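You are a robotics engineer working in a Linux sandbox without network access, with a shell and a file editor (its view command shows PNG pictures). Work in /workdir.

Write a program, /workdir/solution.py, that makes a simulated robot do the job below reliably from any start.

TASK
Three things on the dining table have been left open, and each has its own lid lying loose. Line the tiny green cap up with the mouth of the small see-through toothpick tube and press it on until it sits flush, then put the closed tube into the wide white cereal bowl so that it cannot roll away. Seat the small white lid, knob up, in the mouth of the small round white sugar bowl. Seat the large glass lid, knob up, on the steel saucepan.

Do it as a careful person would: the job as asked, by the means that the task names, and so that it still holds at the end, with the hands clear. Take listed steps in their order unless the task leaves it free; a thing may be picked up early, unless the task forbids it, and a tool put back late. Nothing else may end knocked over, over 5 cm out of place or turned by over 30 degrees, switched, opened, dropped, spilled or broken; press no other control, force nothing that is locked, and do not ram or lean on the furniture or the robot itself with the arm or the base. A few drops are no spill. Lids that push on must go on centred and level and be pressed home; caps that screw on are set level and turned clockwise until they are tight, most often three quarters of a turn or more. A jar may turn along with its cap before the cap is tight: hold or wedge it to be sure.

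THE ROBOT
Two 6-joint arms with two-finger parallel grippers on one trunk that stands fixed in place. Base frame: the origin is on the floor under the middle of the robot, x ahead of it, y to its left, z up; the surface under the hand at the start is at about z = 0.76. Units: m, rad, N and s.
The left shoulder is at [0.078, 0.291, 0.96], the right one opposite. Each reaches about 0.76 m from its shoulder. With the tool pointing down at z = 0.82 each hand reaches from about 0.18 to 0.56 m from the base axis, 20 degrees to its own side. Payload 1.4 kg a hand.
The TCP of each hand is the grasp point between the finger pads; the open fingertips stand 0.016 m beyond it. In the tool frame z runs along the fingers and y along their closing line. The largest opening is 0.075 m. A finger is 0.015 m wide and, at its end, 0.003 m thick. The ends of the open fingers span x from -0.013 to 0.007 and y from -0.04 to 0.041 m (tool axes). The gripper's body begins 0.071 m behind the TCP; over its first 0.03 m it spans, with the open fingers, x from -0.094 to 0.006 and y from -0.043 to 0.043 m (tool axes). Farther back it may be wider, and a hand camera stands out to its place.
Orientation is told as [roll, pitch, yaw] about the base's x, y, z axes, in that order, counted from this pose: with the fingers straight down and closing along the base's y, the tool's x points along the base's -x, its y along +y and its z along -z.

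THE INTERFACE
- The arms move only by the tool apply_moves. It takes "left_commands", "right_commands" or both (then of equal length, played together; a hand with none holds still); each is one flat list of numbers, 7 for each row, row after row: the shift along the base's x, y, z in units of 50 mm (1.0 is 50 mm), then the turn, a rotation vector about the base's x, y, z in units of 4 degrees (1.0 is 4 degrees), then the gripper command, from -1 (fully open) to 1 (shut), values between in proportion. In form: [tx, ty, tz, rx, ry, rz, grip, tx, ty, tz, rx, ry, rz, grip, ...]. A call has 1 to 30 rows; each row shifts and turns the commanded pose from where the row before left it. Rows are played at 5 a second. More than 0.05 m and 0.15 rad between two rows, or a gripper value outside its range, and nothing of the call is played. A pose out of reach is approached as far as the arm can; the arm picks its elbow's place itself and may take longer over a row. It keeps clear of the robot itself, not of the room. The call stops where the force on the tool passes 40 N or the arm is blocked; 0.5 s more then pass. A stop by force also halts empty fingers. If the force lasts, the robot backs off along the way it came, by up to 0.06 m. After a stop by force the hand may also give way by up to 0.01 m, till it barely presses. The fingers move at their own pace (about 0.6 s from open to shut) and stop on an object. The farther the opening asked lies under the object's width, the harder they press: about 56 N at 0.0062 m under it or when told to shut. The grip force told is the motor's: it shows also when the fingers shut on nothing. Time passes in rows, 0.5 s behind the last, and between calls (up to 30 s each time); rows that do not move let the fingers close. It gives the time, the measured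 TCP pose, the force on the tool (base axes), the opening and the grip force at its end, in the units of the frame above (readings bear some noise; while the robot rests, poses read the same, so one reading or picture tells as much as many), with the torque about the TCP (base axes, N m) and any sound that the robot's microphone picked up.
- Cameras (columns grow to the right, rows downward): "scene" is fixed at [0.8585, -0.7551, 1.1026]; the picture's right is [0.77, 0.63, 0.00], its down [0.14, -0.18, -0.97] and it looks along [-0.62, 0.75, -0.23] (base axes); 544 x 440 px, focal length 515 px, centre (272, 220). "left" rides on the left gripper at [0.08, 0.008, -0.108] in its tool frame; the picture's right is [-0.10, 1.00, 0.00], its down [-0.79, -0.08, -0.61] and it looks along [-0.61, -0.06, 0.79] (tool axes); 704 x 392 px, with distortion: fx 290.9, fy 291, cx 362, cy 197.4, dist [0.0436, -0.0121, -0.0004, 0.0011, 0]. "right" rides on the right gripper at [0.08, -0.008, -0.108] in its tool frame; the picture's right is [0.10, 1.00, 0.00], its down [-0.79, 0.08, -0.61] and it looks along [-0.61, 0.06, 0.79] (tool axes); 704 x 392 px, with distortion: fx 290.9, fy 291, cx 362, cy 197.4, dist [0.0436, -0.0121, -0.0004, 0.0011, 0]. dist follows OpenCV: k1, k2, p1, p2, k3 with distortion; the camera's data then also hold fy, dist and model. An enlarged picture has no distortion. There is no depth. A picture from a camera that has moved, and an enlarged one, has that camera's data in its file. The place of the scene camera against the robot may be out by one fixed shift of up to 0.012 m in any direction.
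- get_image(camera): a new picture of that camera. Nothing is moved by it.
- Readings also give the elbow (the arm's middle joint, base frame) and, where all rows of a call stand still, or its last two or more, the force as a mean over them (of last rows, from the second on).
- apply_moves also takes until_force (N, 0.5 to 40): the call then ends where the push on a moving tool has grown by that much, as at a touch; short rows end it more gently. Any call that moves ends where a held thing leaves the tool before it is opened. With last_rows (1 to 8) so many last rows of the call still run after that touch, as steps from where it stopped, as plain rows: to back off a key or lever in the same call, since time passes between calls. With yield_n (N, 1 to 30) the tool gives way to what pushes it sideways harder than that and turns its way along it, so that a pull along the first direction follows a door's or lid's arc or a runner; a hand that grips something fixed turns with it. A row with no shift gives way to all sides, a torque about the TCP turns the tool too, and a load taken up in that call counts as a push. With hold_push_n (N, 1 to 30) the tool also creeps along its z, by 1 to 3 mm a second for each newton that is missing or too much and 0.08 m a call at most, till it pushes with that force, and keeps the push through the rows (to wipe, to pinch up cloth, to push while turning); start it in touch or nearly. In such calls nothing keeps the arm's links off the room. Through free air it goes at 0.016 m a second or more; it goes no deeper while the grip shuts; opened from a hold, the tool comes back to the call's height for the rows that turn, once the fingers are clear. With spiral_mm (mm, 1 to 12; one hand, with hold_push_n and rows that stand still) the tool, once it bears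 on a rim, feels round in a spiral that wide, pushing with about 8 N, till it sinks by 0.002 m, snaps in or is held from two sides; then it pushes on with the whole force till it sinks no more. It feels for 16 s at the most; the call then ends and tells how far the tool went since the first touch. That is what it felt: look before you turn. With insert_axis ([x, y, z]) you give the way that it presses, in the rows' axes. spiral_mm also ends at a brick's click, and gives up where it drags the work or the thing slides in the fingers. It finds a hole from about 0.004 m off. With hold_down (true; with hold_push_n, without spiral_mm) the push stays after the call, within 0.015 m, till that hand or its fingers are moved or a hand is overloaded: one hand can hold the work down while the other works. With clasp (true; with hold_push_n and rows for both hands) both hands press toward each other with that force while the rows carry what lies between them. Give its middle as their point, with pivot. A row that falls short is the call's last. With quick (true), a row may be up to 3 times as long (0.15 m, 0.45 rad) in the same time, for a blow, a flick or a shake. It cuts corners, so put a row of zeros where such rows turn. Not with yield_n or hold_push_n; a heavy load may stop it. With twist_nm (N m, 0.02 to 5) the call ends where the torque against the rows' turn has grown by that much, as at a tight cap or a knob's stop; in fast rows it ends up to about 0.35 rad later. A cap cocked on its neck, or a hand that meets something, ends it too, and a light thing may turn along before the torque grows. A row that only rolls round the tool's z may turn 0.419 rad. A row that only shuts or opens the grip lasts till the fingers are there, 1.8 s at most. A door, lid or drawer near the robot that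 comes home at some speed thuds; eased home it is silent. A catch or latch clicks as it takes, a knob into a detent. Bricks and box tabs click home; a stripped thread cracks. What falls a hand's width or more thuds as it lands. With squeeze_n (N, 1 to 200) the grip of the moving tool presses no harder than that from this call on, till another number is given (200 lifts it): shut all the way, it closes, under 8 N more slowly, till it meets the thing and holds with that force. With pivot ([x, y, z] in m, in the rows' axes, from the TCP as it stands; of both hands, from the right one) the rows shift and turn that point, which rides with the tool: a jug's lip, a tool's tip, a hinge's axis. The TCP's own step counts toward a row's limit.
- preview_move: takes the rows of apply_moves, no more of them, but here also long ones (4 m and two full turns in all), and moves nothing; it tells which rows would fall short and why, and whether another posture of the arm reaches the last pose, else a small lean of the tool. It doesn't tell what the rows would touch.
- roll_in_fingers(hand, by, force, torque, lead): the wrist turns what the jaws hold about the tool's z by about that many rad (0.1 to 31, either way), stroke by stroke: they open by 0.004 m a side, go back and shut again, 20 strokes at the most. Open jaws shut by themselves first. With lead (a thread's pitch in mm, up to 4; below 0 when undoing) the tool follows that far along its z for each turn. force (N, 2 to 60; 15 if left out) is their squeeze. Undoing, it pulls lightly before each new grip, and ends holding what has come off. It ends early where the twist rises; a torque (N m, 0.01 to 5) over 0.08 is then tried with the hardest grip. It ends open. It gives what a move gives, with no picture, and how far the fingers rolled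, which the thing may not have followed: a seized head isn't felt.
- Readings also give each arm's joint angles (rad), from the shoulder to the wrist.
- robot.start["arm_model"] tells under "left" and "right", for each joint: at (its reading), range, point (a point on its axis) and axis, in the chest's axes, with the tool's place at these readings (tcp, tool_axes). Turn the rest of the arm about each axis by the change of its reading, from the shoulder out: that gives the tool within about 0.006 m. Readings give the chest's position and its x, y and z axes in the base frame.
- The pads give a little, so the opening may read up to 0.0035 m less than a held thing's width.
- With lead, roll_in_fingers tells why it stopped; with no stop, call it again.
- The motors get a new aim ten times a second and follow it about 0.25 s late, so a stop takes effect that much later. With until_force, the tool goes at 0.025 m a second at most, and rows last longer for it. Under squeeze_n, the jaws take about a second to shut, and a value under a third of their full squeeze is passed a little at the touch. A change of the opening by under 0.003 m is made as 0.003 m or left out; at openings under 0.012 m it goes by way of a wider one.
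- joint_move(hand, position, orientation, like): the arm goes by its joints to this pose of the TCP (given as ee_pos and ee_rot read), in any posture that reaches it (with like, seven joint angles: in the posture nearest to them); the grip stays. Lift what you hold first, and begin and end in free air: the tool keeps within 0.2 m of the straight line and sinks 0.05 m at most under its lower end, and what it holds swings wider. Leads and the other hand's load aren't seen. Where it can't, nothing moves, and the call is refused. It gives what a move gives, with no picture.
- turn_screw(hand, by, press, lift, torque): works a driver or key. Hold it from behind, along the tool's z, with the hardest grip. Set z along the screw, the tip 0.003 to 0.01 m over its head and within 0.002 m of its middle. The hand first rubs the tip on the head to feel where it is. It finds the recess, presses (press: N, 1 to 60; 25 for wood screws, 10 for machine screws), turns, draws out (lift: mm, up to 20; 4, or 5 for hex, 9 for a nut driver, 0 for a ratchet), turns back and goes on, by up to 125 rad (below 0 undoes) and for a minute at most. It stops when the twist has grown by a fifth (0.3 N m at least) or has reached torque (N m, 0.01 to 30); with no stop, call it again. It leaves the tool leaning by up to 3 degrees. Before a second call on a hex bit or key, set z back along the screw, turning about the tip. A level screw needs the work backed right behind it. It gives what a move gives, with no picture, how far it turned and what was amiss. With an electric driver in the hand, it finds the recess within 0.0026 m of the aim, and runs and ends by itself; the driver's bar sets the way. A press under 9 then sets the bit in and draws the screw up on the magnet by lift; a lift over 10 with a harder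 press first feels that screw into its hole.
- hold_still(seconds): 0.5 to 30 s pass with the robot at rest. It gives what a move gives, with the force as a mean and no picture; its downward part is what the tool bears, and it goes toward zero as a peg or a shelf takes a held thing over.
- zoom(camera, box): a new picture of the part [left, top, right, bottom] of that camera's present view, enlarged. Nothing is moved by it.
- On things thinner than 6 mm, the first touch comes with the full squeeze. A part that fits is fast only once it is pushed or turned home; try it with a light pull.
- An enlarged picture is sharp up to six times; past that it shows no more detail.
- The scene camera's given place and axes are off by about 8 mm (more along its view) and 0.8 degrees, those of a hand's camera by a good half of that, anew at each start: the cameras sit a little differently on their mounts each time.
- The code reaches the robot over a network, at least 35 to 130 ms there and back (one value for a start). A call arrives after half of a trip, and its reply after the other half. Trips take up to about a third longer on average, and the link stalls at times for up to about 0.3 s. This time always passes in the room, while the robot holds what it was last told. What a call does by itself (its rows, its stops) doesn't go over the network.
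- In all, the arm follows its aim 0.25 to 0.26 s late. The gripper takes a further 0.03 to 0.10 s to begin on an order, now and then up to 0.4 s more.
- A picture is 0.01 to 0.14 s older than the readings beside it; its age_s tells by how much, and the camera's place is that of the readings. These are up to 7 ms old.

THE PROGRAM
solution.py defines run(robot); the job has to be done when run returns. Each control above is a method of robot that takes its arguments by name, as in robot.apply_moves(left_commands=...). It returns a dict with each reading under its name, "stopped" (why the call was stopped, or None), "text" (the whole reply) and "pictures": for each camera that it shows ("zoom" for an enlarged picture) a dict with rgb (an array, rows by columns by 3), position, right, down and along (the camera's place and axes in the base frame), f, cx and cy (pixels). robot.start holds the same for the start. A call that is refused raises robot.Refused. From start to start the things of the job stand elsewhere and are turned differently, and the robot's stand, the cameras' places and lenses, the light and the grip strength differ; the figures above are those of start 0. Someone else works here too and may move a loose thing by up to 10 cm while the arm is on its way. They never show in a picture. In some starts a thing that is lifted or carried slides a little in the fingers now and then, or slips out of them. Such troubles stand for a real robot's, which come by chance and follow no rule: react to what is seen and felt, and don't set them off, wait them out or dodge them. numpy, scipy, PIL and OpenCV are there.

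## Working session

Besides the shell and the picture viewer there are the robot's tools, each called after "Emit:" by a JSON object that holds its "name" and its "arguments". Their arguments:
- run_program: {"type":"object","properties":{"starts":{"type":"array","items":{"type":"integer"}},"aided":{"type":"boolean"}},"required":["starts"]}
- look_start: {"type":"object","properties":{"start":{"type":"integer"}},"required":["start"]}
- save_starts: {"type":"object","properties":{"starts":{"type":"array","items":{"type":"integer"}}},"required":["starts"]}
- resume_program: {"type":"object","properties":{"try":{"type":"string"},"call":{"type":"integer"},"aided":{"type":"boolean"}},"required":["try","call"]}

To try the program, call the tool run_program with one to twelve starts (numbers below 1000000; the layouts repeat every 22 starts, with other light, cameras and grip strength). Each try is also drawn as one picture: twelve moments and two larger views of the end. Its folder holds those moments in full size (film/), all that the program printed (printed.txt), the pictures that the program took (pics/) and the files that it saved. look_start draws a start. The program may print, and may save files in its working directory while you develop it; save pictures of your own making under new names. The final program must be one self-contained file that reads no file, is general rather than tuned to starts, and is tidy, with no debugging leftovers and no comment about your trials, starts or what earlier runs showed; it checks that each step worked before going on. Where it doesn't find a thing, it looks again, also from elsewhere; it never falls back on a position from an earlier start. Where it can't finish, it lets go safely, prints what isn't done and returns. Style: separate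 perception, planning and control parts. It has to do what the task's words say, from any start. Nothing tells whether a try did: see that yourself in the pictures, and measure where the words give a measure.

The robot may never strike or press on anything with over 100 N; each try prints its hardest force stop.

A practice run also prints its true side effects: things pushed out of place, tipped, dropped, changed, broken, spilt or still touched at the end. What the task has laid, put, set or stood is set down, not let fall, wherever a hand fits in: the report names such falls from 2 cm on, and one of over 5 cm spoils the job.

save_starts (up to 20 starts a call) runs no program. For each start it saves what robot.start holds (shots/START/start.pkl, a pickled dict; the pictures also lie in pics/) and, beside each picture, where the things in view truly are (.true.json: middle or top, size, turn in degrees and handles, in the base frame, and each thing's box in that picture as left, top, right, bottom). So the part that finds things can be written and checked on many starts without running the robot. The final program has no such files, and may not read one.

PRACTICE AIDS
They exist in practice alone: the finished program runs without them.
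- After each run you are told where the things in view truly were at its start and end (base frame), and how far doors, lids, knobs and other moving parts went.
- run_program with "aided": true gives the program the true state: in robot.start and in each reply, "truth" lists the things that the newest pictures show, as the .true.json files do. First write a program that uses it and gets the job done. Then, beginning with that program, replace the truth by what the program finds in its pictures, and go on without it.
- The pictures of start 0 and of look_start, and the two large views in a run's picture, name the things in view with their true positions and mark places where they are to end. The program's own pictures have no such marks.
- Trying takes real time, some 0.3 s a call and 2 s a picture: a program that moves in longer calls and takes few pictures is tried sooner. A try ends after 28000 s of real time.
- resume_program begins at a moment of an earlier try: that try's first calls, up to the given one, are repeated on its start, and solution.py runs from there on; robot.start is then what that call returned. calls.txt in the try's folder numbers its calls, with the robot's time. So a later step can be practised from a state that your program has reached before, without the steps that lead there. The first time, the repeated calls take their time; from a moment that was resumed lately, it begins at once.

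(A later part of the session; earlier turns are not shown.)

```bash
cd /workdir; ./sm 023 8; for s in 100 101 102 103 104 105 106 107; do echo $s $(grep -h "seated" runs/023_start$s/log.txt | sed 's/.*seated//' | tr '\n' ';' | cut -c1-400); done; ls runs/023_start104; cat runs/023_start104/printed.txt
```

```text
023_start100 [160 309.8] END pics 62 cpu 111 hooks:1/5 gap:0.0007 
023_start101 [182 318.0] END pics 71 cpu 82 hooks:1/4 gap:0.0006 
[141 251.3] !! TROUBLE in pick the glass lid slipped out of the fingers
023_start102 [183 375.7] END pics 77 cpu 142 hooks:1/4 gap:0.0007 
[141 281.6] !! TROUBLE in close_in the glass lid isn't where it was
023_start103 [187 324.4] END pics 71 cpu 88 hooks:1/5 gap:0.0008 
[110 190.6] !! TROUBLE in seat_lid the sugar lid slipped out of the fingers
023_start104 [210 405.4] END pics 80 cpu 158 hooks:1/4 gap:0.0007 
[95 180.4] !! TROUBLE in close_in the sugar lid isn't where it was
[133 263.9] == seated sugar lid False [5.2 1.7 3.3] 7.3
[133 263.9] !! TROUBLE in seat_lid the sugar lid doesn't sit right
[133 263.9] == seated sugar lid False [5.2 1.7 3.3] 7.3
023_start105 [175 345.0] END pics 71 cpu 138 hooks:1/4 gap:0.0006 
[95 198.4] !! TROUBLE in close_in the sugar lid isn't where it was
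023_start106 [161 344.7] END pics 62 cpu 150 hooks:1/5 gap:0.0003 
023_start107 [234 423.6] END pics 83 cpu 133 hooks:1/4 gap:0.0007 
[117 225.9] == seated sugar lid False [8.2 5.5 5.3] 16.5
[117 225.9] !! TROUBLE in seat_lid the sugar lid doesn't sit right
[117 225.9] == seated sugar lid False [8.2 5.5 5.3] 16.5
[157 280.1] == seated sugar lid False [6.2 0.6 4 ] 10.6
[157 280.1] !! TROUBLE in seat_lid the sugar lid doesn't sit right
[157 280.1] == seated sugar lid False [6.2 0.6 4 ] 10.6
100 sugar lid True [ 3.2 0.7 -1. ] 1.1; glass lid True [-1.9 0.4 -2.2] 0.4; sugar lid True [ 4.4 -0.5 -2. ] 1.6; glass lid True [-3.3 -2.5 -1.6] 0.4;
101 sugar lid True [ 1.4 0.5 -2.7] 0.6; glass lid True [-3.7 2. -2.4] 0.3; sugar lid True [ 3.2 -0.7 -2.5] 1.8; glass lid True [-3.7 0.5 -1.6] 0.4;
102 sugar lid True [ 2.9 1. -1.2] 1.5; glass lid True [ 0.2 0.2 -0.8] 0.6; sugar lid True [ 1.7 0.7 -0.2] 1.5; glass lid True [-2.6 1.4 -0.4] 2.5;
103 sugar lid True [ 1.8 1. -2. ] 0.4; glass lid True [-3.7 2.6 -1.1] 0.6; sugar lid True [ 2.1 0.1 -2.3] 0.5; glass lid True [-3.4 -2.3 -0.9] 0.6;
104 sugar lid False [5.2 1.7 3.3] 7.3; sugar lid False [5.2 1.7 3.3] 7.3; sugar lid True [ 1.8 1. -1.3] 0.4; glass lid True [-2.1 0.3 -3.6] 0.1; sugar lid True [ 0.9 -1. -1. ] 1.2; glass lid True [-1.5 0.7 -3.4] 0.2;
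105 sugar lid True [ 2.2 -0.3 -3. ] 0.7; glass lid True [ 0.8 -0.9 0.4] 0.5; sugar lid True [ 1.7 -0.4 -2. ] 0.6; glass lid True [ 0.4 -0.8 0.3] 0.5;
106 sugar lid True [ 2.3 0.5 -1.9] 0.2; glass lid True [-1.3 -1.3 -0.4] 0.6; sugar lid True [ 4. 1.2 -1.5] 1.4; glass lid True [-4.5 -0.4 -1.2] 0.8;
107 sugar lid False [8.2 5.5 5.3] 16.5; sugar lid False [8.2 5.5 5.3] 16.5; sugar lid False [6.2 0.6 4. ] 10.6; sugar lid False [6.2 0.6 4. ] 10.6; sugar lid True [ 1.7 1.1 -2.4] 0.0; glass lid True [-2.5 1.5 -3.3] 0.3; sugar lid True [ 2.3 0.4 -1.5] 0.9; glass lid True [-2.4 1.5 -3.2] 0.3;
calls.txt
film
film.png
log.txt
pics
printed.txt
rec.pkl
solution.py
Trouble: the sugar lid isn't where it was
Trouble: the sugar lid doesn't sit right
All done.
```

View /workdir/runs/023_start107/film.png

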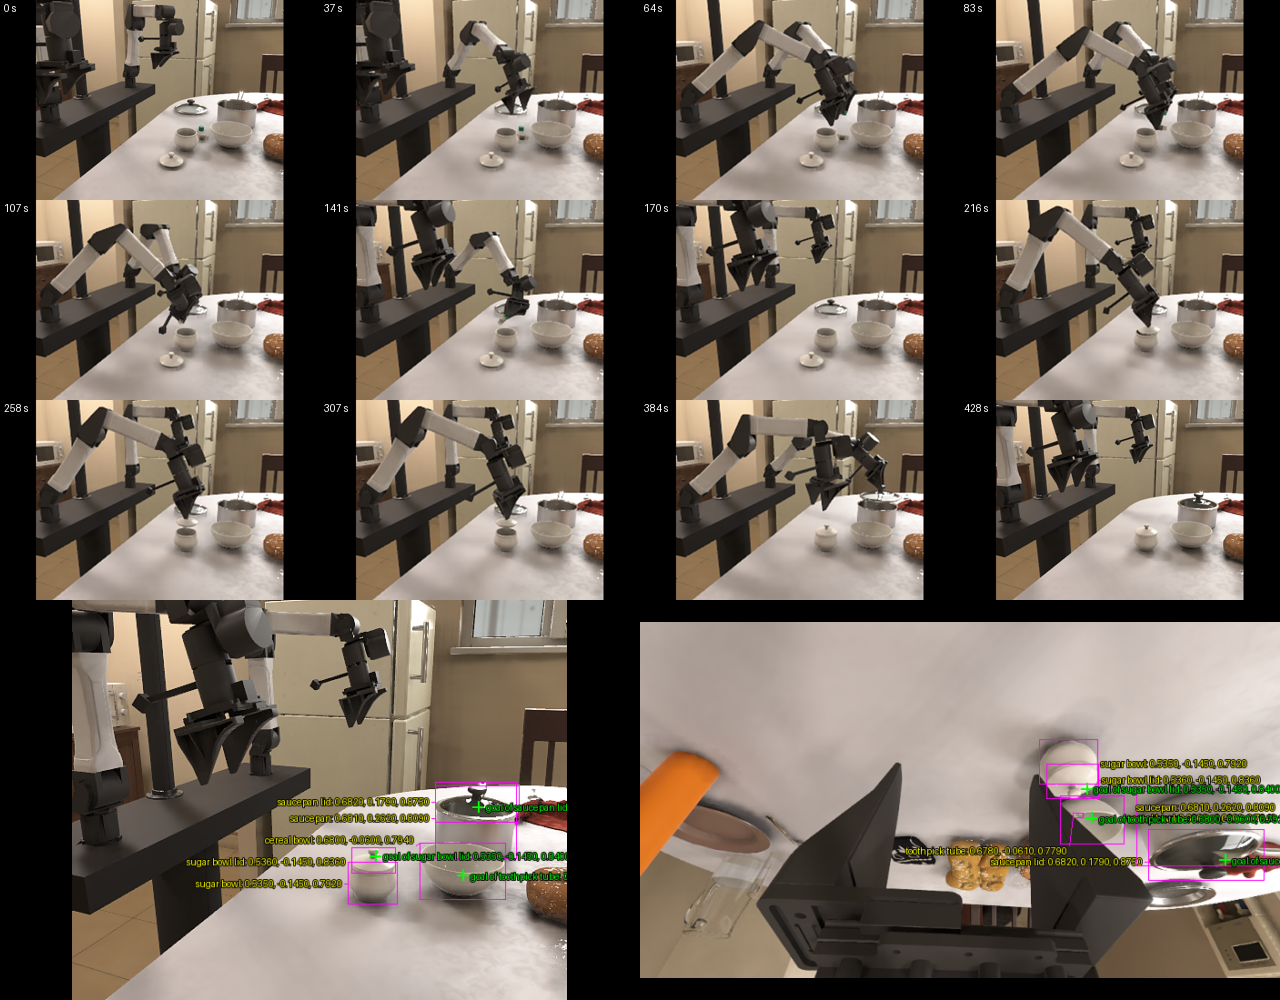

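```bash
cd /workdir && ./lg 023_start107 . 210 95 160 | grep -v "viewpoint"
```

```text
[95 195.2] #79 track r sugar lid OK f800 q[0.72 0.63] c0.96 in [-0.7 0.1 0 ] 0.0 at [516 -260 778]
[96 198.0] mv r3 [514 -261 797] F[3 0 0] o18.7 {'squeeze_n': 30} 
[97 199.8] mv r6 [512 -261 823] F[0 0 -4] o18.7 off [-1.2 -0.6 -2.7] 0.1
[98 199.8] #80 track r sugar lid OK f790 q[0.72 0.43] c0.88 in [0 1.2 0.4] 0.3 at [513 -259 804] ax [0 0 1]
[98 199.8] >> locate sugar bowl
[99 204.3] mv r17 [533 -145 894] F[-2 -2 0] o18.7 off [2.1 -0.8 1.4] 0.5
[100 204.3] #81 track r cereal bowl OK f291 q[0.89] c0.40 in [-0.1 1.6 -0.3] 0.1 at [678 -61 794]
[100 204.3] #82 track r saucepan OK f291 q[0.68 0.68] c1.00 in [4 3.9 4.6] 0.2 at [679 180 805]
[100 204.3] #83 track r sugar bowl OK f291 q[0.74 0.73] c0.58 in [0.4 -1.8 -1 ] 0.3 at [533 -147 793]
[101 204.3] #84 track r sugar lid OK f545 q[0.77 0.58] c0.88 in [0 0.1 0.2] 0.1 at [537 -148 872] ax [0 0 1]
[101 204.3] #85 track r sugar bowl OK f545 q[0.79] c0.59 in [-0.1 -0.1 0 ] 0.2 at [533 -147 793]
[102 207.0] mv r3 [530 -144 886] F[2 0 1] o18.7 off [1.3 -1.1 1.7] 0.2
[103 207.0] #86 track r sugar lid OK f545 q[0.77] c0.87 in [0 0 0.1] 0.1 at [534 -148 863] ax [0 0 1]
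[103 207.0] #87 track r sugar bowl OK f545 q[0.78 0.78] c0.57 in [0.2 -0.1 -0.1] 0.1 at [533 -147 793]
[104 208.5] mv r2 [528 -143 877] F[0 -1 1] o18.7 off [-1 0.2 0.2] 0.2
[105 208.5] #88 track r sugar lid OK f545 q[0.76] c0.89 in [0 0 0.1] 0.0 at [532 -147 854] ax [0 0 1]
[105 208.5] #89 track r sugar bowl OK f545 q[0.75 0.75] c0.56 in [0 -0.1 0 ] 0.1 at [533 -147 793]
[106 210.2] mv r2 [529 -142 871] F[1 -1 1] o18.7 off [-0.2 1.4 -1.1] 0.4
[107 211.4] mv r3 [528 -144 867] F[-1 1 1] o18.7 off [-0.8 -0.2 -1 ] 0.3
[108 212.4] mv r2 [530 -143 864] F[0 0 2] o18.7 off [0.6 0.6 0.8] 0.4
[109 213.6] mv r3 [531 -143 864] F[-2 0 3] o18.7 off [2.1 0.7 4.3] 0.8
[110 215.1] mv r4 [535 -140 863] F[0 -1 4] o18.7 off [6 3.9 7.5] 2.1
[111 216.5] mv r4 [536 -139 864] F[2 1 2] o18.7 
[111 216.5] == lower right T[526 -149 855]z[0.56 0.15 -0.82] -> True 
[111 216.5] >> let_go right 0.0407 0.0040 0.0698
[112 218.0] mv r3 [536 -139 864] F[-1 0 1] o40.9 
[113 220.2] mv r8 [508 -148 940] F[3 1 -1] o40.9 off [0.6 -0.3 1.8] 0.1
[113 220.2] >> look_at sugar lid 0.2390
[114 222.2] mv r3 [508 -148 940] F[3 0 0] o74.9 
[115 225.9] mv r15 [510 -139 944] F[-9 -4 -3] o74.9 off [-0.4 1.1 0 ] 0.3
[116 225.9] #90 track r cereal bowl OK f291 q[0.83] c0.96 in [0.3 -1.5 -0.2] 0.2 at [678 -62 794]
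[116 225.9] #91 track r saucepan OK f291 q[0.75] c0.46 in [2.2 1.5 0.6] 0.2 at [681 182 805]
[116 225.9] #92 track r glass lid OK f291 q[0.7] c0.29 in [-0.1 -1.1 -0.3] 0.1 at [432 292 789]
[116 225.9] #93 track r sugar bowl OK f291 q[0.74] c0.69 in [0.7 0.3 -0.6] 0.1 at [533 -147 793]
[116 225.9] #94 track r sugar lid OK f291 q[0.84 0.77] c1.00 in [-0.2 -3.2 -2.6] 13.1 at [537 -143 841] ax [-0.22 -0.16 0.96]
[117 225.9] #95 track r sugar lid OK f941 q[0.91] c1.00 in [0 -0.4 0 ] 0.8 at [537 -144 841] ax [-0.23 -0.16 0.96]
[117 225.9] == seated sugar lid False [8.2 5.5 5.3] 16.5
[117 225.9] !! TROUBLE in seat_lid the sugar lid doesn't sit right
[117 225.9] >> seat_lid sugar lid sugar bowl
[117 225.9] >> locate sugar lid sugar bowl
[117 225.9] == seated sugar lid False [8.2 5.5 5.3] 16.5
[117 225.9] >> locate sugar lid
[117 225.9] >> pick sugar lid [left,right] 
[117 225.9] >> locate sugar lid
[118 230.9] mv r15 [504 -165 922] F[5 2 0] o74.9 off [-1.4 0.1 -2.6] 0.2
[119 230.9] #96 track r cereal bowl OK f291 q[0.79] c0.73 in [-2.8 0.5 0.1] 0.2 at [678 -61 794]
[119 230.9] #97 track r saucepan OK f291 q[0.68 0.68] c0.82 in [-0.3 3 0.2] 0.6 at [681 183 806]
[119 230.9] #98 track r glass lid OK f291 q[0.62 0.62] c0.73 in [-0.4 -1.2 0.4] 0.2 at [432 292 789] 1.7s
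[119 230.9] #99 track r sugar bowl OK f291 q[0.8] c0.43 in [-0.1 0.9 -0.9] 0.2 at [533 -146 793]
[119 230.9] #100 track r sugar lid OK f291 q[0.8] c1.00 in [0 0 0.3] 0.2 at [537 -144 841] ax [-0.23 -0.16 0.96]
[120 230.9] #101 track r sugar lid OK f922 q[0.86] c0.92 in [-0.1 0.1 -0.2] 0.1 at [537 -144 841] ax [-0.23 -0.16 0.96]
[120 230.9] >> close_in right sugar lid T[12 0 37]z[-0.42 0 -0.91] T[528 -150 859]z[0.53 0.39 -0.75]
[121 235.7] mv r3 [504 -165 922] F[3 1 -1] o40.7 
[122 237.4] mv r5 [516 -159 883] F[-1 -1 2] o40.7 off [-1 -1 -1.9] 0.2
[123 237.4] #102 track r sugar lid OK f904 q[0.82 0.29] c0.71 in [2.5 -0.6 0 ] 0.2 at [537 -144 841] ax [-0.23 -0.16 0.96]
[124 239.0] mv r3 [521 -149 866] F[-5 -2 0] o40.7 off [-4.4 -0.1 -5.3] 0.9
[125 239.0] #103 track r sugar lid OK f854 q[0.81 0.81] c0.70 in [0.3 0.2 0 ] 0.0 at [537 -144 841] ax [-0.23 -0.15 0.96]
[126 240.6] mv r3 [533 -144 864] F[-4 -2 1] o40.7 off [1.3 0.1 1.4] 0.4
[127 241.6] mv r2 [534 -144 863] F[2 1 0] o40.7 off [2.2 0.8 0.9] 0.4
[128 242.7] mv r2 [531 -144 860] F[4 0 -1] o40.7 off [-1.1 0.4 -2.2] 0.4
[129 242.7] #104 track r sugar lid OK f795 q[0.79 0.79] c0.71 in [0.4 0.6 0 ] 0.0 at [537 -144 841] ax [-0.23 -0.15 0.96]
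[130 244.1] mv r2 [531 -145 861] F[-1 1 -2] o40.7 off [-0.8 -0.9 -1.2] 0.3
[131 245.2] mv r2 [532 -143 864] F[3 -1 0] o40.7 off [0.6 0.7 1.3] 0.4
[132 246.4] mv r3 [534 -144 865] F[-4 -1 0] o40.7 off [1.8 0.2 2.1] 0.5
[133 247.4] mv r2 [530 -145 860] F[2 1 1] o40.7 off [-1.9 -0.5 -3 ] 0.4
[134 249.5] mv r3 [530 -145 859] F[-1 0 1] o19.1 {'squeeze_n': 30} 
[135 251.5] mv r7 [531 -146 887] F[0 1 -4] o19.1 off [0.4 -0.1 -0.5] 0.1
[136 251.5] #105 track r sugar lid OK f794 q[0.73 0.73] c0.85 in [0 -0.5 -0.3] 0.6 at [537 -144 868] ax [-0.23 -0.14 0.96]
[136 251.5] >> locate sugar bowl
[137 255.6] mv r15 [530 -140 895] F[-7 -3 -2] o19.1 off [0.3 0.7 2 ] 0.2
[138 255.6] #106 track r cereal bowl OK f291 q[0.84] c0.58 in [-0.6 -0.2 -0.3] 0.3 at [678 -61 794]
[138 255.6] #107 track r saucepan OK f291 q[0.78] c0.63 in [-0.5 0.4 0.7] 0.1 at [681 183 806]
[138 255.6] #108 track r sugar bowl OK f291 q[0.67 0.67] c0.69 in [0 -0.1 -0.6] 0.1 at [533 -146 793] 1.6s
[139 255.6] #109 track r sugar lid OK f537 q[0.76 0.76] c0.85 in [0 -0.1 -0.1] 0.1 at [534 -145 873] ax [-0.01 0 1 ]
[139 255.6] #110 track r sugar bowl OK f537 q[0.74] c0.69 in [-0.1 -0.2 -0.1] 0.1 at [532 -146 793]
[140 259.4] mv r3 [530 -140 884] F[-4 -2 0] o19.1 off [0.5 0.9 0.5] 0.1
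[141 259.4] #111 track r sugar lid OK f537 q[0.78] c0.85 in [0 0 -0] 0.0 at [534 -146 862] ax [0 0 1]
[141 259.4] #112 track r sugar bowl OK f537 q[0.74 0.74] c0.70 in [-0.4 -0.1 -0.1] 0.1 at [532 -146 793]
[142 261.0] mv r2 [530 -140 877] F[-1 0 1] o19.1 off [0.1 0.9 1.2] 0.1
[143 261.0] #113 track r sugar lid OK f537 q[0.79] c0.85 in [0 0 -0] 0.0 at [533 -146 856] ax [0 0 1]
[143 261.0] #114 track r sugar bowl OK f537 q[0.73] c0.68 in [-0.5 -0.3 -0.1] 0.1 at [532 -146 793]
[144 262.5] mv r2 [527 -142 868] F[-2 0 1] o19.1 off [-2 -0.1 -2.5] 0.4
[145 263.5] mv r2 [531 -141 869] F[-5 -2 -1] o19.1 off [1.9 0.5 1.1] 0.3
[146 264.6] mv r2 [526 -143 865] F[4 2 -1] o19.1 off [-3.1 -1.7 -4.4] 0.7
[147 265.6] mv r2 [530 -141 868] F[-4 -1 -1] o19.1 off [0.3 0.6 1.1] 0.4
[148 266.8] mv r3 [531 -140 865] F[0 0 1] o19.1 off [1.6 1.5 2.1] 0.6
[149 268.1] mv r3 [533 -140 863] F[-3 -1 2] o19.1 off [3 1 4.3] 1.0
[150 269.5] mv r4 [534 -140 862] F[-2 0 4] o19.1 off [4.5 1.9 7.7] 1.5
[151 270.9] mv r4 [534 -139 864] F[2 1 2] o19.1 
[151 270.9] == lower right T[526 -147 855]z[0.42 0.01 -0.91] -> True 
[151 270.9] >> let_go right 0.0411 0.0040 0.0698
[152 272.4] mv r3 [534 -139 864] F[2 1 2] o41.0 
[153 274.6] mv r8 [510 -141 940] F[0 -1 -3] o41.0 off [-2.3 -0.5 -3.2] 0.8
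[153 274.6] >> look_at sugar lid 0.2390
[154 276.4] mv r3 [510 -141 940] F[1 0 -2] o75.1 
[155 280.1] mv r15 [511 -134 945] F[0 1 1] o75.1 off [0.2 0.5 -0.4] 0.6
[156 280.1] #115 track r cereal bowl OK f291 q[0.83] c0.87 in [-2.6 0.7 -0.1] 0.1 at [678 -62 794]
[156 280.1] #116 track r saucepan OK f291 q[0.72] c0.65 in [-0.8 -0.4 0.3] 0.1 at [681 182 806]
[156 280.1] #117 track r sugar bowl OK f291 q[0.79] c0.65 in [0.2 -0.3 -0.1] 0.1 at [532 -147 793]
[156 280.1] #118 track r sugar lid OK f291 q[0.84 0.84] c1.00 in [-2.3 -2.7 0.2] 8.6 at [536 -146 840] ax [-0.17 -0.03 0.98]
[157 280.1] #119 track r sugar lid OK f981 q[0.87] c1.00 in [-0.2 -0.2 -0.2] 0.5 at [535 -146 840] ax [-0.18 -0.03 0.98]
[157 280.1] == seated sugar lid False [6.2 0.6 4 ] 10.6
[157 280.1] !! TROUBLE in seat_lid the sugar lid doesn't sit right
[157 280.1] >> seat_lid sugar lid sugar bowl
[157 280.1] >> locate sugar lid sugar bowl
[157 280.1] == seated sugar lid False [6.2 0.6 4 ] 10.6
[157 280.1] >> locate sugar lid
[157 280.1] >> pick sugar lid [left,right] 
[157 280.1] >> locate sugar lid
[158 284.9] mv r15 [502 -149 929] F[5 2 0] o75.1 off [-0.1 -0.6 0.2] 0.2
[159 284.9] #120 track r cereal bowl OK f291 q[0.78] c0.84 in [1.1 1.5 -0.2] 0.2 at [677 -61 794]
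[159 284.9] #121 track r saucepan OK f291 q[0.73] c1.00 in [-0.2 -0.5 0.3] 0.1 at [681 182 806]
[159 284.9] #122 track r sugar bowl OK f291 q[0.8] c0.39 in [0.5 0.1 -0.3] 0.0 at [532 -146 793]
[159 284.9] #123 track r sugar lid OK f291 q[0.79] c0.98 in [0.3 0.2 -0.2] 0.1 at [535 -146 840] ax [-0.18 -0.03 0.98]
[160 284.9] #124 track r sugar lid OK f926 q[0.85] c0.88 in [0 0.1 -0.1] 0.2 at [535 -146 840] ax [-0.18 -0.03 0.98]
[160 284.9] >> close_in right sugar lid T[12 0 37]z[-0.42 0 -0.91] T[527 -148 859]z[0.58 0.08 -0.81]
```

```bash
cd /workdir && cat src/b_models.py src/g_control.py
```

```text
# ---------------------------------------------------------------------------------------------------------------------
# Models of the things and of the robot
# ---------------------------------------------------------------------------------------------------------------------

TABLE = 0.76
PLATE = np.array(list(itertools.product((-0.13, 0.16), (-0.45, 0.45), (0.78, 0.858))))  # on which the arms stand
VESSEL_FLOOR = 7.5 * MM
VESSELS = ("cereal bowl", "sugar bowl", "saucepan")
SEATS = {"sugar lid": 57.9 * MM, "glass lid": 83 * MM}  # how high a seated lid's foot is over its vessel's
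LINE = "line"


class Shape:
    """A solid of revolution about z, from its half section (r, z in mm, counter-clockwise from the foot's middle).
    Corners marked LINE show from every side; the others show only in the outline."""

    GRID = 0.5 * MM

    def __init__(self, section):
        self.rz = np.array([corner[:2] for corner in section], float) * MM
        self.lines = np.array([len(corner) > 2 for corner in section])
        self.radius, self.height = self.rz.max(axis=0)
        self.size = np.hypot(self.radius, self.height / 2)
        self.middle = np.array([0, 0, self.height / 2])
        self.step = np.diff(self.rz, axis=0)
        self.normal = unit(self.step[:, ::-1] * [1, -1])
        self.border = 0.04
        cells = np.ceil(np.array([self.height + 2 * self.border, self.radius + self.border]) / self.GRID).astype(int)
        free = np.ones(cells, np.uint8)
        cv2.fillPoly(free, [np.round((self.rz + [0, self.border]) / self.GRID * 16).astype(np.int32)], 0, shift=4)
        self.gaps = cv2.distanceTransform(free, cv2.DIST_L2, 5) * self.GRID

    def gap(self, points):
        """Distance of points (in the shape's frame) from the solid: 0 inside, and at most about `border`."""
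        column = np.hypot(points[..., 0], points[..., 1]) / self.GRID + 0.5
        row = (points[..., 2] + self.border) / self.GRID + 0.5
        rows, columns = self.gaps.shape
        return self.gaps[np.clip(row, 0, rows - 1).astype(int), np.minimum(column, columns - 1).astype(int)]

    def hides(self, points, eye):
        """Which points have the solid between them and the eye (all in the shape's frame)."""
        rays = unit(eye - points)
        nearest = ((self.middle - points) * rays).sum(1)
        reach = np.clip(nearest[:, None] + np.linspace(-self.size, self.size, 90), MM, None)
        return (self.gap(points[:, None] + reach[..., None] * rays[:, None]) == 0).any(axis=1)

    def resting_height(self, R):
        """How high the middle is when the shape lies on a flat top, turned by R."""
        return np.max(self.rz[:, 0] * np.hypot(R[0, 2], R[1, 2]) + (self.middle[2] - self.rz[:, 1]) * R[2, 2])

    def surface(self, spacing=0.012):
        """Points spread over the solid's corners."""
        rings = []
        for r, z in self.rz:
            theta = np.linspace(0, 2 * np.pi, int(2 * np.pi * r / spacing) + 1, endpoint=False)
            rings.append(np.column_stack([r * np.cos(theta), r * np.sin(theta), np.full(len(theta), z)]))
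        return np.vstack(rings)

    def contour(self, eye, count):
        """Points and tangents of the lines seen from `eye`, about `count` to the widest ring (in the shape's frame)."""
        spacing = 2 * np.pi * self.radius / count
        level = ((self.normal * self.rz[:-1]).sum(1) - self.normal[:, 1] * eye[2]) / (np.hypot(eye[0], eye[1]) + 1e-9)
        parts = []
        for i in range(1, len(self.rz) - 1):
            n = max(8, int(2 * np.pi * self.rz[i, 0] / spacing))
            theta = (np.arange(n) + 0.5) * 2 * np.pi / n
            before, after = (self.normal[k, 0] * np.cos(theta) > level[k] for k in (i - 1, i))
            convex = self.step[i - 1, 0] * self.step[i, 1] > self.step[i - 1, 1] * self.step[i, 0]
            theta = theta[before | after if self.lines[i] else (before != after) & convex]
            parts.append(np.column_stack([np.full(len(theta), i), theta, np.zeros(len(theta))]))
        for i in np.nonzero(np.abs(level) < np.abs(self.normal[:, 0]))[0]:
            n = int(round(np.linalg.norm(self.step[i]) / spacing))
            for theta in np.arccos(level[i] / self.normal[i, 0]) * np.array([1, -1]):
                parts.append(np.column_stack([i + (np.arange(n) + 0.5) / max(n, 1), np.full(n, theta), np.ones(n)]))
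        place, theta, flank = np.vstack(parts).T
        i, flank, theta = place.astype(int), flank[:, None] > 0, theta + heading_of(eye)
        out = np.column_stack([np.cos(theta), np.sin(theta), np.zeros(len(theta))])

        def spatial(rz):
            return rz[:, :1] * out + rz[:, 1:] * UP

        points = spatial(self.rz[i] + (place - i)[:, None] * self.step[i])
        tangents = np.where(flank, unit(spatial(self.step[i])), np.cross(UP, out))
        outward = spatial(np.where(flank, self.normal[i], unit(self.normal[i] + self.normal[i - 1])))
        seen = ~self.hides(points + 3 * self.GRID * outward, eye)
        return points[seen], tangents[seen]


class GlassShape(Shape):
    """A see-through solid, of which only some parts show or hide anything."""

    def __init__(self, section, *parts):
        super().__init__(section)
        self.parts = [Shape(part) for part in parts]

    def hides(self, points, eye):
        return np.any([part.hides(points, eye) for part in self.parts], axis=0)

    def contour(self, eye, count):
        lines = []
        for part in self.parts:
            points, tangents = part.contour(eye, count * (part.radius / self.radius) ** 0.5)
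            seen = ~np.any([other.hides(points, eye) for other in self.parts if other is not part], axis=0)
            lines.append((points[seen], tangents[seen]))
        return map(np.vstack, zip(*lines))


# What is known of a kind of thing beforehand: its shape; the ways it can rest on the table; a disc in it (r, z in mm)
# with the range of its darker parts' lightness against the table's; for a small thing, the Lab colour by which it
# stands out; and its weight (N).
Kind = namedtuple("Kind", "shape rests tone colour weight", defaults=(None, None, 0.0))

UPRIGHT = [np.eye(3)]
LYING = [along_axis(np.zeros(3), level_direction(heading * DEG))[:3, :3] for heading in range(0, 360, 15)]
GREEN, BEIGE = np.array([0, -0.2, 0]), np.array([0, 0, 0.4])
TUBE_BODY = [(0, 0), (10.55, 0, LINE), (10.55, 15.1), (10.9, 15.15, LINE), (10.9, 34.35, LINE), (10.55, 34.4),
             (10.55, 35.4)]
CAP_HOME = 35.6 * MM
LID_RING = [(79.6, 1.5), (79.6, 9.8), (89, 10.2), (89.3, 12, LINE), (81.6, 14.7, LINE)]
LID_KNOB = [(11.9, 32.8, LINE), (9.3, 43.5), (16.7, 45.4), (20, 49.4), (20.5, 53.4), (18.6, 57.3), (10, 58.1), (0, 58)]

KINDS = {
    "cereal bowl": Kind(Shape([
        (0, 0), (33.5, 0), (33.8, 6.2), (45.2, 13.5), (57.5, 25), (67.5, 40.8), (73, 56.8), (74.4, 66.2), (73.7, 68.1),
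        (72.6, 68.2), (71.5, 67), (69.6, 57), (63.7, 42), (53.7, 27.2), (41.8, 16.2), (25, 8), (0, 7.3)]),
        UPRIGHT, (62, 66, 0.48, 9)),
    "saucepan": Kind(Shape([
        (0, 0), (79, 0), (84.2, 3.7), (84.6, 12.4), (84.4, 84.3), (88.8, 88.1), (89, 89.5), (88.7, 90.2, LINE),
        (83.4, 85.3, LINE), (82.5, 8.2), (76, 4), (0, 4)]),
        UPRIGHT, (75, 88, 0, 0.65)),
    "glass lid": Kind(GlassShape(
        [(0, 0)] + LID_RING + [(61, 23.1), (35.4, 30)] + LID_KNOB,
        [(79.3, 1.5)] + LID_RING + [(79, 11.5), (79, 1.5, LINE), (79.3, 1.5)],
        [(0, 32.8)] + LID_KNOB),
        UPRIGHT, (19, 56, 0, 0.45), weight=3.0),
    "sugar bowl": Kind(Shape([
        (0, 0), (28.7, 0), (29.9, 2.9), (31, 6.5), (37.8, 15), (43, 24.8), (44.5, 33.6), (42.4, 44.3), (38.1, 56.5),
        (37.7, 59), (39, 61.5), (38.6, 63.8), (37.1, 65), (35.5, 64.6), (34.5, 62.4), (34.8, 57.2), (40.9, 34.2),
        (27.9, 10.1), (0, 8.1)]),
        UPRIGHT, (40, 36, 0.33, 9)),
    "sugar lid": Kind(Shape([
        (0, 0), (33, 0), (33.2, 7.1), (38.6, 7.1), (39, 8.7), (38.1, 10.1), (29.9, 14.1), (19.9, 17.9), (7.9, 20.6),
        (5.2, 23.3), (5.3, 26.1), (8.9, 27.8), (9.8, 30.9), (8.6, 34.2), (5.4, 35.9), (0, 36.1)]),
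        UPRIGHT, (30, 14, 0.45, 9), weight=0.7),
    "cap": Kind(Shape([
        (0, 16), (9.1, 16), (9.1, 0, LINE), (11.2, 0, LINE), (11.2, 17.05), (10.65, 17.75, LINE), (0, 17.75)]),
        UPRIGHT + [TOOL_DOWN] + LYING, colour=GREEN),
    "tube": Kind(Shape(
        TUBE_BODY + [(9.05, 35.4, LINE), (9.05, 49.5, LINE), (7.75, 49.5, LINE), (7.75, 36), (0, 36)]),
        LYING + UPRIGHT + [TOOL_DOWN], colour=BEIGE),
    "closed tube": Kind(Shape(
        TUBE_BODY + [(11.2, 35.6, LINE), (11.2, 52.65), (10.65, 53.35, LINE), (0, 53.35)]),
        LYING + UPRIGHT + [TOOL_DOWN], colour=GREEN),
}


class Gripper:
    """The hand's parts as convex hulls in the tool frame."""

    # A finger by levels (mm): z, its near and far edge in x, and its thickness. It takes more room than it shows.
    FINGER = [(16, 5.5, -2, 3), (0, 6, -11, 5), (-20, 6, -23, 11), (-38, 6, -39, 19), (-54, 6, -64, 24),
              (-71, 6, -94, 24)]
    FINGER_BULK = [(16, 5.5, -11, 3), (0, 6, -25, 6), (-20, 6, -44, 14), (-38, 6, -62, 21), (-54, 6, -77, 24),
                   (-71, 6, -94, 24)]
    # The body, the rail, the motor and the camera, each by its spans in x, y and z (mm).
    BLOCKS = [((-94, 6), (-45, 45), (-101, -71)), ((-8, 6), (-38, 38), (-71, -62)),
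              ((-78, -10), (-36, 36), (-205, -101)), ((-10, 98), (-24, 24), (-126, -94))]
    WIDEST = 0.075

    @staticmethod
    def tips(opening):
        """The fingers' ends as the hand's own camera sees them."""
        return np.array([[5.4 * MM, side * (opening / 2 + 1.8 * MM), 16 * MM] for side in (-1, 1)])

    @classmethod
    def hulls(cls, opening, bulk=False):
        finger = cls.FINGER_BULK if bulk else cls.FINGER
        fingers = [[[x, side * (opening / 2 / MM + y), z]
                    for z, near, far, thickness in levels for x in (near, far) for y in (0, thickness)]
                   for side in (1, -1) for levels in zip(finger, finger[1:])]
        return [np.array(hull) * MM for hull in fingers + [list(itertools.product(*block)) for block in cls.BLOCKS]]

    @classmethod
    def surface(cls, opening):
        """Points along the edges of all parts."""
        return cls._surface(round(opening, 3))

    @classmethod
    @functools.lru_cache
    def _surface(cls, opening):
        points = np.vstack([a + np.linspace(0, 1, 5)[:, None] * (b - a)
                            for hull in cls.hulls(opening, bulk=True) for a, b in itertools.combinations(hull, 2)])
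        return points[np.unique(np.round(points / 0.005), axis=0, return_index=True)[1]]

    @classmethod
    def gap(cls, points, opening):
        """About how far points in the tool frame lie off the hand; negative inside it."""
        planes = [ConvexHull(hull).equations for hull in cls.hulls(opening, bulk=True)]
        return np.min([(points @ hull[:, :3].T + hull[:, 3]).max(axis=-1) for hull in planes], axis=0)


class Kinematics:
    """One arm's joints, with the link sizes read from the robot's own arm model."""

    MOVING = [0, 1, 3, 4, 5, 6]

    def __init__(self, model, chest):
        self.points = np.array(model["point"])[self.MOVING] + chest
        self.axes = unit(np.array(model["axis"])[self.MOVING])
        self.home = np.array(model["at"])[self.MOVING]
        self.limits = np.array(model["range"])[self.MOVING]
        base, shoulder, elbow, pitch, swing, _ = self.points
        self.base, self.height = base[:2], shoulder[2]
        self.offset = np.linalg.norm(shoulder[:2] - self.base)
        self.signs = np.sign(self.axes[[0, 5], 2] * [1, -np.array(model["tool_axes"])[2, 2]])
        self.upper, self.fore = np.linalg.norm(elbow - shoulder), np.linalg.norm(pitch - elbow)
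        self.crank = self.home[2] - angle_between(elbow - shoulder, pitch - elbow)
        wrist = swing + self.axes[4] * ((pitch - swing) @ self.axes[4])
        self.link = np.linalg.norm(wrist - pitch)
        self.home_tool = pose(np.array(model["tool_axes"]).T, model["tcp"] + chest)
        self.wrist = apply(inverse(self.home_tool), wrist)

    def chain(self, q):
        """The hand's motion from the model's posture to the joint angles q, and each joint's twist there."""
        motion, twists = np.eye(4), []
        for point, axis, angle in zip(self.points, self.axes, q - self.home):
            point, axis = apply(motion, point), motion[:3, :3] @ axis
            twists.append(np.r_[np.cross(point, axis), axis])
            motion = turned(motion, rotation(axis * angle), point)
        return motion, np.array(twists).T

    def tool(self, q):
        return self.chain(q)[0] @ self.home_tool

    def within_reach(self, T):
        """The tool pose T or, where the arm can't get there, the one at which its joints come to their ends."""
        q = self.joints(T)[0]
        bent = q + np.array([0, -0.5, 1, -0.5, 0, 0]) * max(self.crank + 0.1 - q[2], 0)
        kept = np.clip(bent, self.limits[:, 0] + 0.025, self.limits[:, 1] - 0.025)
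        return T if np.array_equal(kept, q) else self.tool(kept)

    def sweep(self, start, goal, count=12):
        """Tool poses from `start` to `goal` as the joints turn evenly."""
        first, last = (np.clip(self.joints(T)[0], *self.limits.T) for T in (start, goal))
        return [self.tool(q) for q in np.linspace(first, last, count + 1)[1:-1]] + [goal]

    def joints(self, T):
        """Joint angles for tool poses (one or a stack), and how much farther the arm could stretch (m)."""
        x, y, z, position = (T[..., :3, k] for k in range(4))
        wrist = position + T[..., :3, :3] @ self.wrist
        radial = wrist[..., :2] - self.base
        out = unit(radial)
        pitch = np.arctan2((z[..., :2] * out).sum(-1), z[..., 2]) % (2 * np.pi)
        swing = np.arcsin(np.clip(z[..., 1] * out[..., 0] - z[..., 0] * out[..., 1], -1, 1))
        normal = np.concatenate([-np.cos(pitch)[..., None] * out, np.sin(pitch)[..., None]], axis=-1)
        roll = np.arctan2((y * normal).sum(-1), -(x * normal).sum(-1))
        r = np.linalg.norm(radial, axis=-1) - self.offset - self.link * np.sin(pitch)
        h = wrist[..., 2] - self.height - self.link * np.cos(pitch)
        span = np.hypot(r, h)
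        bend = np.arccos(np.clip((span ** 2 - self.upper ** 2 - self.fore ** 2) / (2 * self.upper * self.fore), -1, 1))
        shoulder = np.arctan2(r, h) - np.arctan2(self.fore * np.sin(bend), self.upper + self.fore * np.cos(bend))
        elbow = bend + self.crank
        q = [np.arctan2(out[..., 1], out[..., 0]) * self.signs[0], shoulder, elbow, pitch - shoulder - elbow,
             np.pi / 2 - swing * self.signs[0], -roll * self.signs[1]]
        return np.stack(q, axis=-1), self.upper + self.fore - span

    def margin(self, T, offsets):
        """How far (rad) the nearest joint is from its stop or the elbow from full stretch; negative out of reach."""
        q, spare = self.joints(T)
        q = q - offsets
        room = np.minimum(q - self.limits[:, 0], self.limits[:, 1] - q).min(axis=-1) - 0.08
        return np.minimum(room, q[..., 2] - self.crank - 0.2) + 10 * np.minimum(spare, 0)


# ---------------------------------------------------------------------------------------------------------------------
# Control
# ---------------------------------------------------------------------------------------------------------------------

class Trouble(Exception):
    """Something went wrong that a new attempt may mend."""


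class Stopped(Trouble):
    """The robot ended a move early."""


class Arms:
    """Moves the hands to true poses, and passes the readings on to the world. A hand's aim is the pose that its motors
    are told; the joints are springs with friction that draw the hand toward it."""

    ROW_UNITS = np.repeat([0.05, 4 * DEG], 3)
    STIFFNESS = np.array([80.0, 80, 80, 10, 10, 10])
    LAGS = np.array([[-3, -13, -6, -4.5, -4, -4], [3, 9, 6, 4.5, 4, 4]]) / 1000

    def __init__(self, robot, world):
        self.robot, self.world = robot, world
        self.aims = {hand: hand.reading for hand in world.hands.values()}
        self.grips = dict.fromkeys(self.aims, -1.0)
        self.lags = {hand: self.LAGS.copy() for hand in self.aims}
        self.snapped = False

    def take_charge(self):
        """Tells each arm to stay where it is, so that its aim is known exactly."""
        for hand, aim in self.aims.items():
            angles = Rotation.from_matrix(aim[:3, :3] @ TOOL_DOWN.T).as_euler("xyz").tolist()
            with contextlib.suppress(self.robot.Refused):
                self.note(self.robot.joint_move(hand=hand.side, position=aim[:3, 3].tolist(), orientation=angles))

    def rows(self, hand, aims, pace):
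        """The aim after each row on the way through these aims, kept within the arm's reach."""
        def divided(start, end, pace):
            step = difference(end, start)
            count = int(np.ceil(max(np.linalg.norm(step[:3]) / 0.04, np.linalg.norm(step[3:]) / 0.12) / pace - 0.01))
            return [advanced(start, step * (k + 1) / count) for k in range(count)]

        rows = [self.aims[hand]]
        for aim in aims:
            for row in divided(rows[-1], aim, pace):
                rows += divided(rows[-1], hand.kinematics.within_reach(row), 1.2)
        return rows[1:]

    def commands(self, tables):
        return {hand.side + "_commands": [float(value) for step in map(difference, rows, [self.aims[hand]] + rows)
                                          for value in (*step / self.ROW_UNITS, self.grips[hand])]
                for hand, rows in tables.items()}

    def play(self, tables, rest=2, **options):
        """Plays the hands' rows together and lets them come to rest."""
        count = max(map(len, tables.values())) + rest
        tables = {hand: rows + (rows[-1:] or [self.aims[hand]]) * (count - len(rows)) for hand, rows in tables.items()}
        for first in range(0, count, 30):
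            part = {hand: rows[first:first + 30] for hand, rows in tables.items()}
            try:
                reply = self.robot.apply_moves(**self.commands(part), **options)
            except self.robot.Refused as refusal:
                raise Trouble(str(refusal)) from refusal
            self.note(reply)
            for hand, rows in part.items():
                fell_short = reply["stopped"] or f"{hand.side} hand out of reach" in reply["text"]
                self.aims[hand] = hand.reading if fell_short else rows[-1]
            if reply["stopped"]:
                self.note(self.robot.hold_still(seconds=1.0))
            self.check_loads()
            if reply["stopped"]:
                raise Stopped(reply["stopped"])

    def note(self, reply):
        self.world.note_readings(reply)
        for sound in re.findall(r"snap|pop", " ".join(re.findall(r"^heard.*", reply["text"], re.MULTILINE))):
            self.snapped = sound == "snap"

    def check_loads(self):
        lost = [thing for hand in self.aims if hand.opening < 8 * MM for thing in self.world.held_by(hand)]
        for thing in lost:
            self.world.lose(thing)
        if lost:
            raise Trouble(f"the {lost[0].name} slipped out of the fingers")

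    def strain_for(self, hand, q, force, point):
        """How far the joints' aims must lie off their angles q to push with a force at a point of the tool frame."""
        twists = hand.kinematics.chain(q)[1]
        return twists.T @ np.r_[force, np.cross(apply(hand.kinematics.tool(q), point), force)] / self.STIFFNESS

    def sag(self, hand, q):
        """The joints' strain that bears a hand's load."""
        return sum(self.strain_for(hand, q, UP * thing.kind.weight, apply(thing.local, thing.shape.middle))
                   for thing in self.world.held_by(hand))

    def strain(self, hand):
        """How far each joint's aim lies off its angle, beyond what bears the load."""
        q = hand.kinematics.joints(hand.reading)[0]
        return hand.kinematics.joints(self.aims[hand])[0] - q - self.sag(hand, q)

    def steer(self, hand, path, pace, keep=False, free=True):
        """Takes a hand straight from one true pose of the path to the next, allowing for its load and for the lag of
        each joint either way. With `keep`, a joint keeps whatever greater strain it has built up. A move through `free`
        air shows what the lags are at present."""
        kinematics, (low, high), aims = hand.kinematics, self.lags[hand], []
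        first = q = kinematics.joints(hand.reading)[0]
        strain = self.strain(hand) if keep else np.clip(self.strain(hand), low, high)
        for T in path:
            before, q = q, kinematics.joints(hand.reading_for(T))[0]
            step = q - before
            up, down = np.clip([high - strain, strain - low], 0, high - low)
            strain = strain + (step > 0.0012) * up - (step < -0.0012) * down
            aims.append(kinematics.tool(q + self.sag(hand, q) + strain))
        self.play({hand: self.rows(hand, aims, pace)}, rest=1 if keep else 2)
        if free:
            moved = kinematics.joints(hand.reading)[0] - first if len(path) == 1 else step / 4
            found = np.clip(self.strain(hand) / self.LAGS, 0.2, 2.2) * self.LAGS
            self.lags[hand] += 0.5 * (found - self.lags[hand]) * (np.array([[-1], [1]]) * moved > 0.003)

    def follow(self, hand, path, pace=1.0):
        self.steer(hand, path, pace)

    def push(self, hand, path, pace=0.1):
        """Moves a short way and into touch: what the hand still lacks is added to its strain."""
        self.steer(hand, path, pace, keep=True, free=False)

    def settle(self, hand, goal, tolerance=MM, tries=4, slack=0.0):
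        """Creeps until a hand is at a true pose, or at most `slack` above or below it."""
        for _ in range(tries):
            near = raised(goal, np.clip(hand.pose[2, 3] - goal[2, 3], -slack, slack))
            error = difference(near, hand.pose)
            if np.linalg.norm(error[:3]) < tolerance and np.linalg.norm(error[3:]) < tolerance / 0.05:
                break
            self.steer(hand, [near], 0.25, keep=True)

    def relax(self, hand, sink=0.0):
        """Takes the strain off an arm by aiming where it is, or a little lower."""
        self.play({hand: self.rows(hand, [raised(hand.reading, -sink)], 0.15)}, rest=1)

    def open(self, hand, opening=Gripper.WIDEST):
        grip = 1 - 2 * min(opening / Gripper.WIDEST, 1.0)
        if grip != self.grips[hand]:
            self.grips[hand] = grip
            self.play({hand: []}, rest=3)

    def shut(self, hand, squeeze):
        self.grips[hand] = 1.0
        self.play({hand: []}, rest=3, squeeze_n=squeeze)

    def press_together(self, hand, other, point, direction, forces):
        """Has `hand` push along a direction and `other` push back at the same point, with each of the forces in turn
        until a snap is heard or something gives way, and then eases off."""
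        stands = {own: (own.kinematics.joints(own.reading)[0], apply(inverse(own.pose), point),
                        sign * own.reading[:3, :3] @ own.pose[:3, :3].T @ direction)
                  for own, sign in ((hand, 1), (other, -1))}

        def ramp(force):
            tables = {}
            for own, (q, at, way) in stands.items():
                step = difference(own.kinematics.tool(q + self.strain_for(own, q, force * way, at)), self.aims[own])
                tables[own] = [own.kinematics.within_reach(advanced(self.aims[own], step * k / 6)) for k in range(1, 7)]
            return tables

        def apart():
            return (other.pose[:3, 3] - hand.pose[:3, 3]) @ direction

        at_first = apart()
        for force in forces:
            if "near the other arm" in self.robot.preview_move(**self.commands(ramp(force)))["text"]:
                break
            with contextlib.suppress(Stopped):
                self.play(ramp(force), rest=3)
            if self.snapped or apart() < at_first - 0.015:
                break
        self.play(ramp(1.5))
```

```bash
cd /workdir && cat t35.py; python3 t35.py sugar 023 022 021 2>&1 | cut -c1-220
```

```text
# the last moves before a lid is let go
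import glob,re,sys
for f in sorted(sum((glob.glob(f'/workdir/runs/{r}_*/log.txt') for r in sys.argv[2:]),[])):
    L=open(f).read().split('\n'); cur=None
    for i,l in enumerate(L):
        if '>> seat_lid' in l: cur=l.split('seat_lid')[1].split()[0]
        if '== lower' in l and cur==sys.argv[1]:
            seq=[]; j=i-1
            while j>0 and '>> locate' not in L[j] and len(seq)<11:
                m=re.search(r'mv (\w)(\d+) .*off \[(.*?)\]',L[j])
                if m:
                    seq.append(','.join(f'{float(x):.0f}' for x in m.group(3).split()).replace('-0','0'))
                    if int(m.group(2))>8: break
                elif ' track ' in L[j] and (not seq or seq[-1]!='|'): seq.append('|')
                j-=1
            s=next((x for x in L[i:] if '== seated '+cur in x),'')
            print(f.split('/')[-2][1:].replace('_start',':'),' '.join(seq[::-1]),' =>',re.sub(' +',' ',s.split('lid')[-1]))
21:13 | 0,1,2 | -2,0,-2 | 0,1,0 -1,0,-2 1,0,1 0,0,-1 -1,0,1 1,0,5  =>  True [ 1.7 0.7 -1.6] 0.5
21:27 | 1,-1,4 | 0,0,-1 | 0,0,0 0,1,-2 0,1,0 0,-1,-2 1,0,2 2,-1,6  =>  True [ 0.2 -0.2 -1.4] 1.4
21:28 | -1,1,1 | 0,-1,1 | -3,0,-4 0,0,1 0,0,-1 0,0,-2 2,0,2 2,0,6  =>  True [ 2.4 1.2 -2.1] 0.8
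21:29 1,4,1 | 1,5,1 | -4,-1,-3 | -1,-1,-1 -1,1,-4 0,1,-2 1,1,2 1,0,5  =>  True [ 2.7 0.6 -0.7] 0.6
21:31 | 1,2,4 | -1,0,-1 | 0,0,0 0,-1,0 -1,0,-2 0,0,-2 0,0,2 2,0,5  =>  True [ 2. -0.3 -1.1] 1.6
21:32 | -1,0,-3 | 0,1,-2 | -1,0,-1 -1,-1,0 0,0,2 -1,0,0 0,0,1 1,1,4  =>  True [ 1.8 0.9 -1.6] 0.4
21:35 | 1,0,5 | -2,0,-1 | -1,0,0 0,0,-1 0,0,-1 0,-2,-1 0,1,2 1,-1,5  =>  True [ 2. -0.2 -0.9] 0.5
22:29 5,2,9 | 0,0,2 | -1,0,2 | 0,0,2 -1,0,-3 2,-1,4 4,1,7  =>  True [ 1.8 0.6 -0.4] 0.8
22:33 -3,0,-1 | -4,0,-7 | 0,0,0 | -1,-1,-2 -1,1,-2 0,-1,1 1,0,5  =>  True [ 1.3 -0.6 -0.9] 0.8
22:34 | 1,0,4 | 2,-2,4 | -2,-1,-3 -1,0,-1 1,-1,0 0,0,1 1,-1,2 3,0,6  =>  True [ 3.3 0.7 -1.4] 1.3
22:37 0,1,5 | -2,-1,-6 | 0,-2,1 1,1,0 0,0,0 0,-1,2 0,1,-1 1,1,2 2,1,6  =>  True [ 2.8 -0.2 -1.2] 0.7
22:38 | 0,-1,2 | 0,-1,-2 | 0,0,0 1,-1,0 0,0,0 0,0,0 0,0,1 2,0,5  =>  True [ 2.9 1.8 -1.9] 0.6
22:39 | 0,0,4 | 0,0,-1 | 0,1,-1 0,-1,0 0,0,0 1,0,1 1,1,2 1,-1,6  =>  True [ 0.6 0. -0.7] 0.5
23:100 | 2,0,5 | -2,0,-2 | 0,0,-1 0,0,0 1,1,-1 1,-1,-1 0,1,2 2,1,5  =>  True [ 3.2 0.7 -1. ] 1.1
23:101 | 1,-1,1 | 0,0,-3 | -2,0,-3 1,1,1 0,0,-1 0,0,2 -1,0,1 0,0,5  =>  True [ 1.4 0.5 -2.7] 0.6
23:102 | 2,2,3 | -2,-1,-5 | -3,0,-6 0,1,0 0,-1,0 1,2,2 1,0,2 1,0,5  =>  True [ 2.9 1. -1.2] 1.5
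23:103 -1,-2,2 | 1,-2,4 | 1,1,0 | 0,-1,0 0,-1,-4 1,1,1 1,-2,2 1,1,6  =>  True [ 1.8 1. -2. ] 0.4
23:104 -1,1,1 | 0,-1,0 | 0,0,1 | 0,1,0 -1,0,-4 3,1,4 7,2,8  =>  False [5.2 1.7 3.3] 7.3
23:104 | 1,0,1 | -1,-1,-3 | 0,0,0 0,-1,0 -1,0,-2 -1,1,0 2,0,2 2,2,5  =>  True [ 1.8 1. -1.3] 0.4
23:105 | 2,0,-1 | -1,0,0 | 0,0,0 -1,0,-1 0,0,-1 0,-1,-1 0,1,2 1,-1,5  =>  True [ 2.2 -0.3 -3. ] 0.7
23:106 | 1,3,5 | -2,0,-5 | 0,-1,0 2,-1,2 0,1,0 1,-1,1 1,1,3 4,2,7  =>  True [ 2.3 0.5 -1.9] 0.2
23:107 2,-1,1 | 1,-1,2 | -1,0,0 | 0,1,-1 -1,0,-1 1,1,1 2,1,4 6,4,8  =>  False [8.2 5.5 5.3] 16.5
23:107 0,1,0 | 0,1,1 | -2,0,-2 2,0,1 -3,-2,-4 0,1,1 2,2,2 3,1,4 4,2,8  =>  False [6.2 0.6 4. ] 10.6
23:107 | 1,-1,-1 | 0,0,-1 | 0,0,-2 1,0,1 0,0,-1 0,0,1 1,0,1 0,2,5  =>  True [ 1.7 1.1 -2.4] 0.0
```

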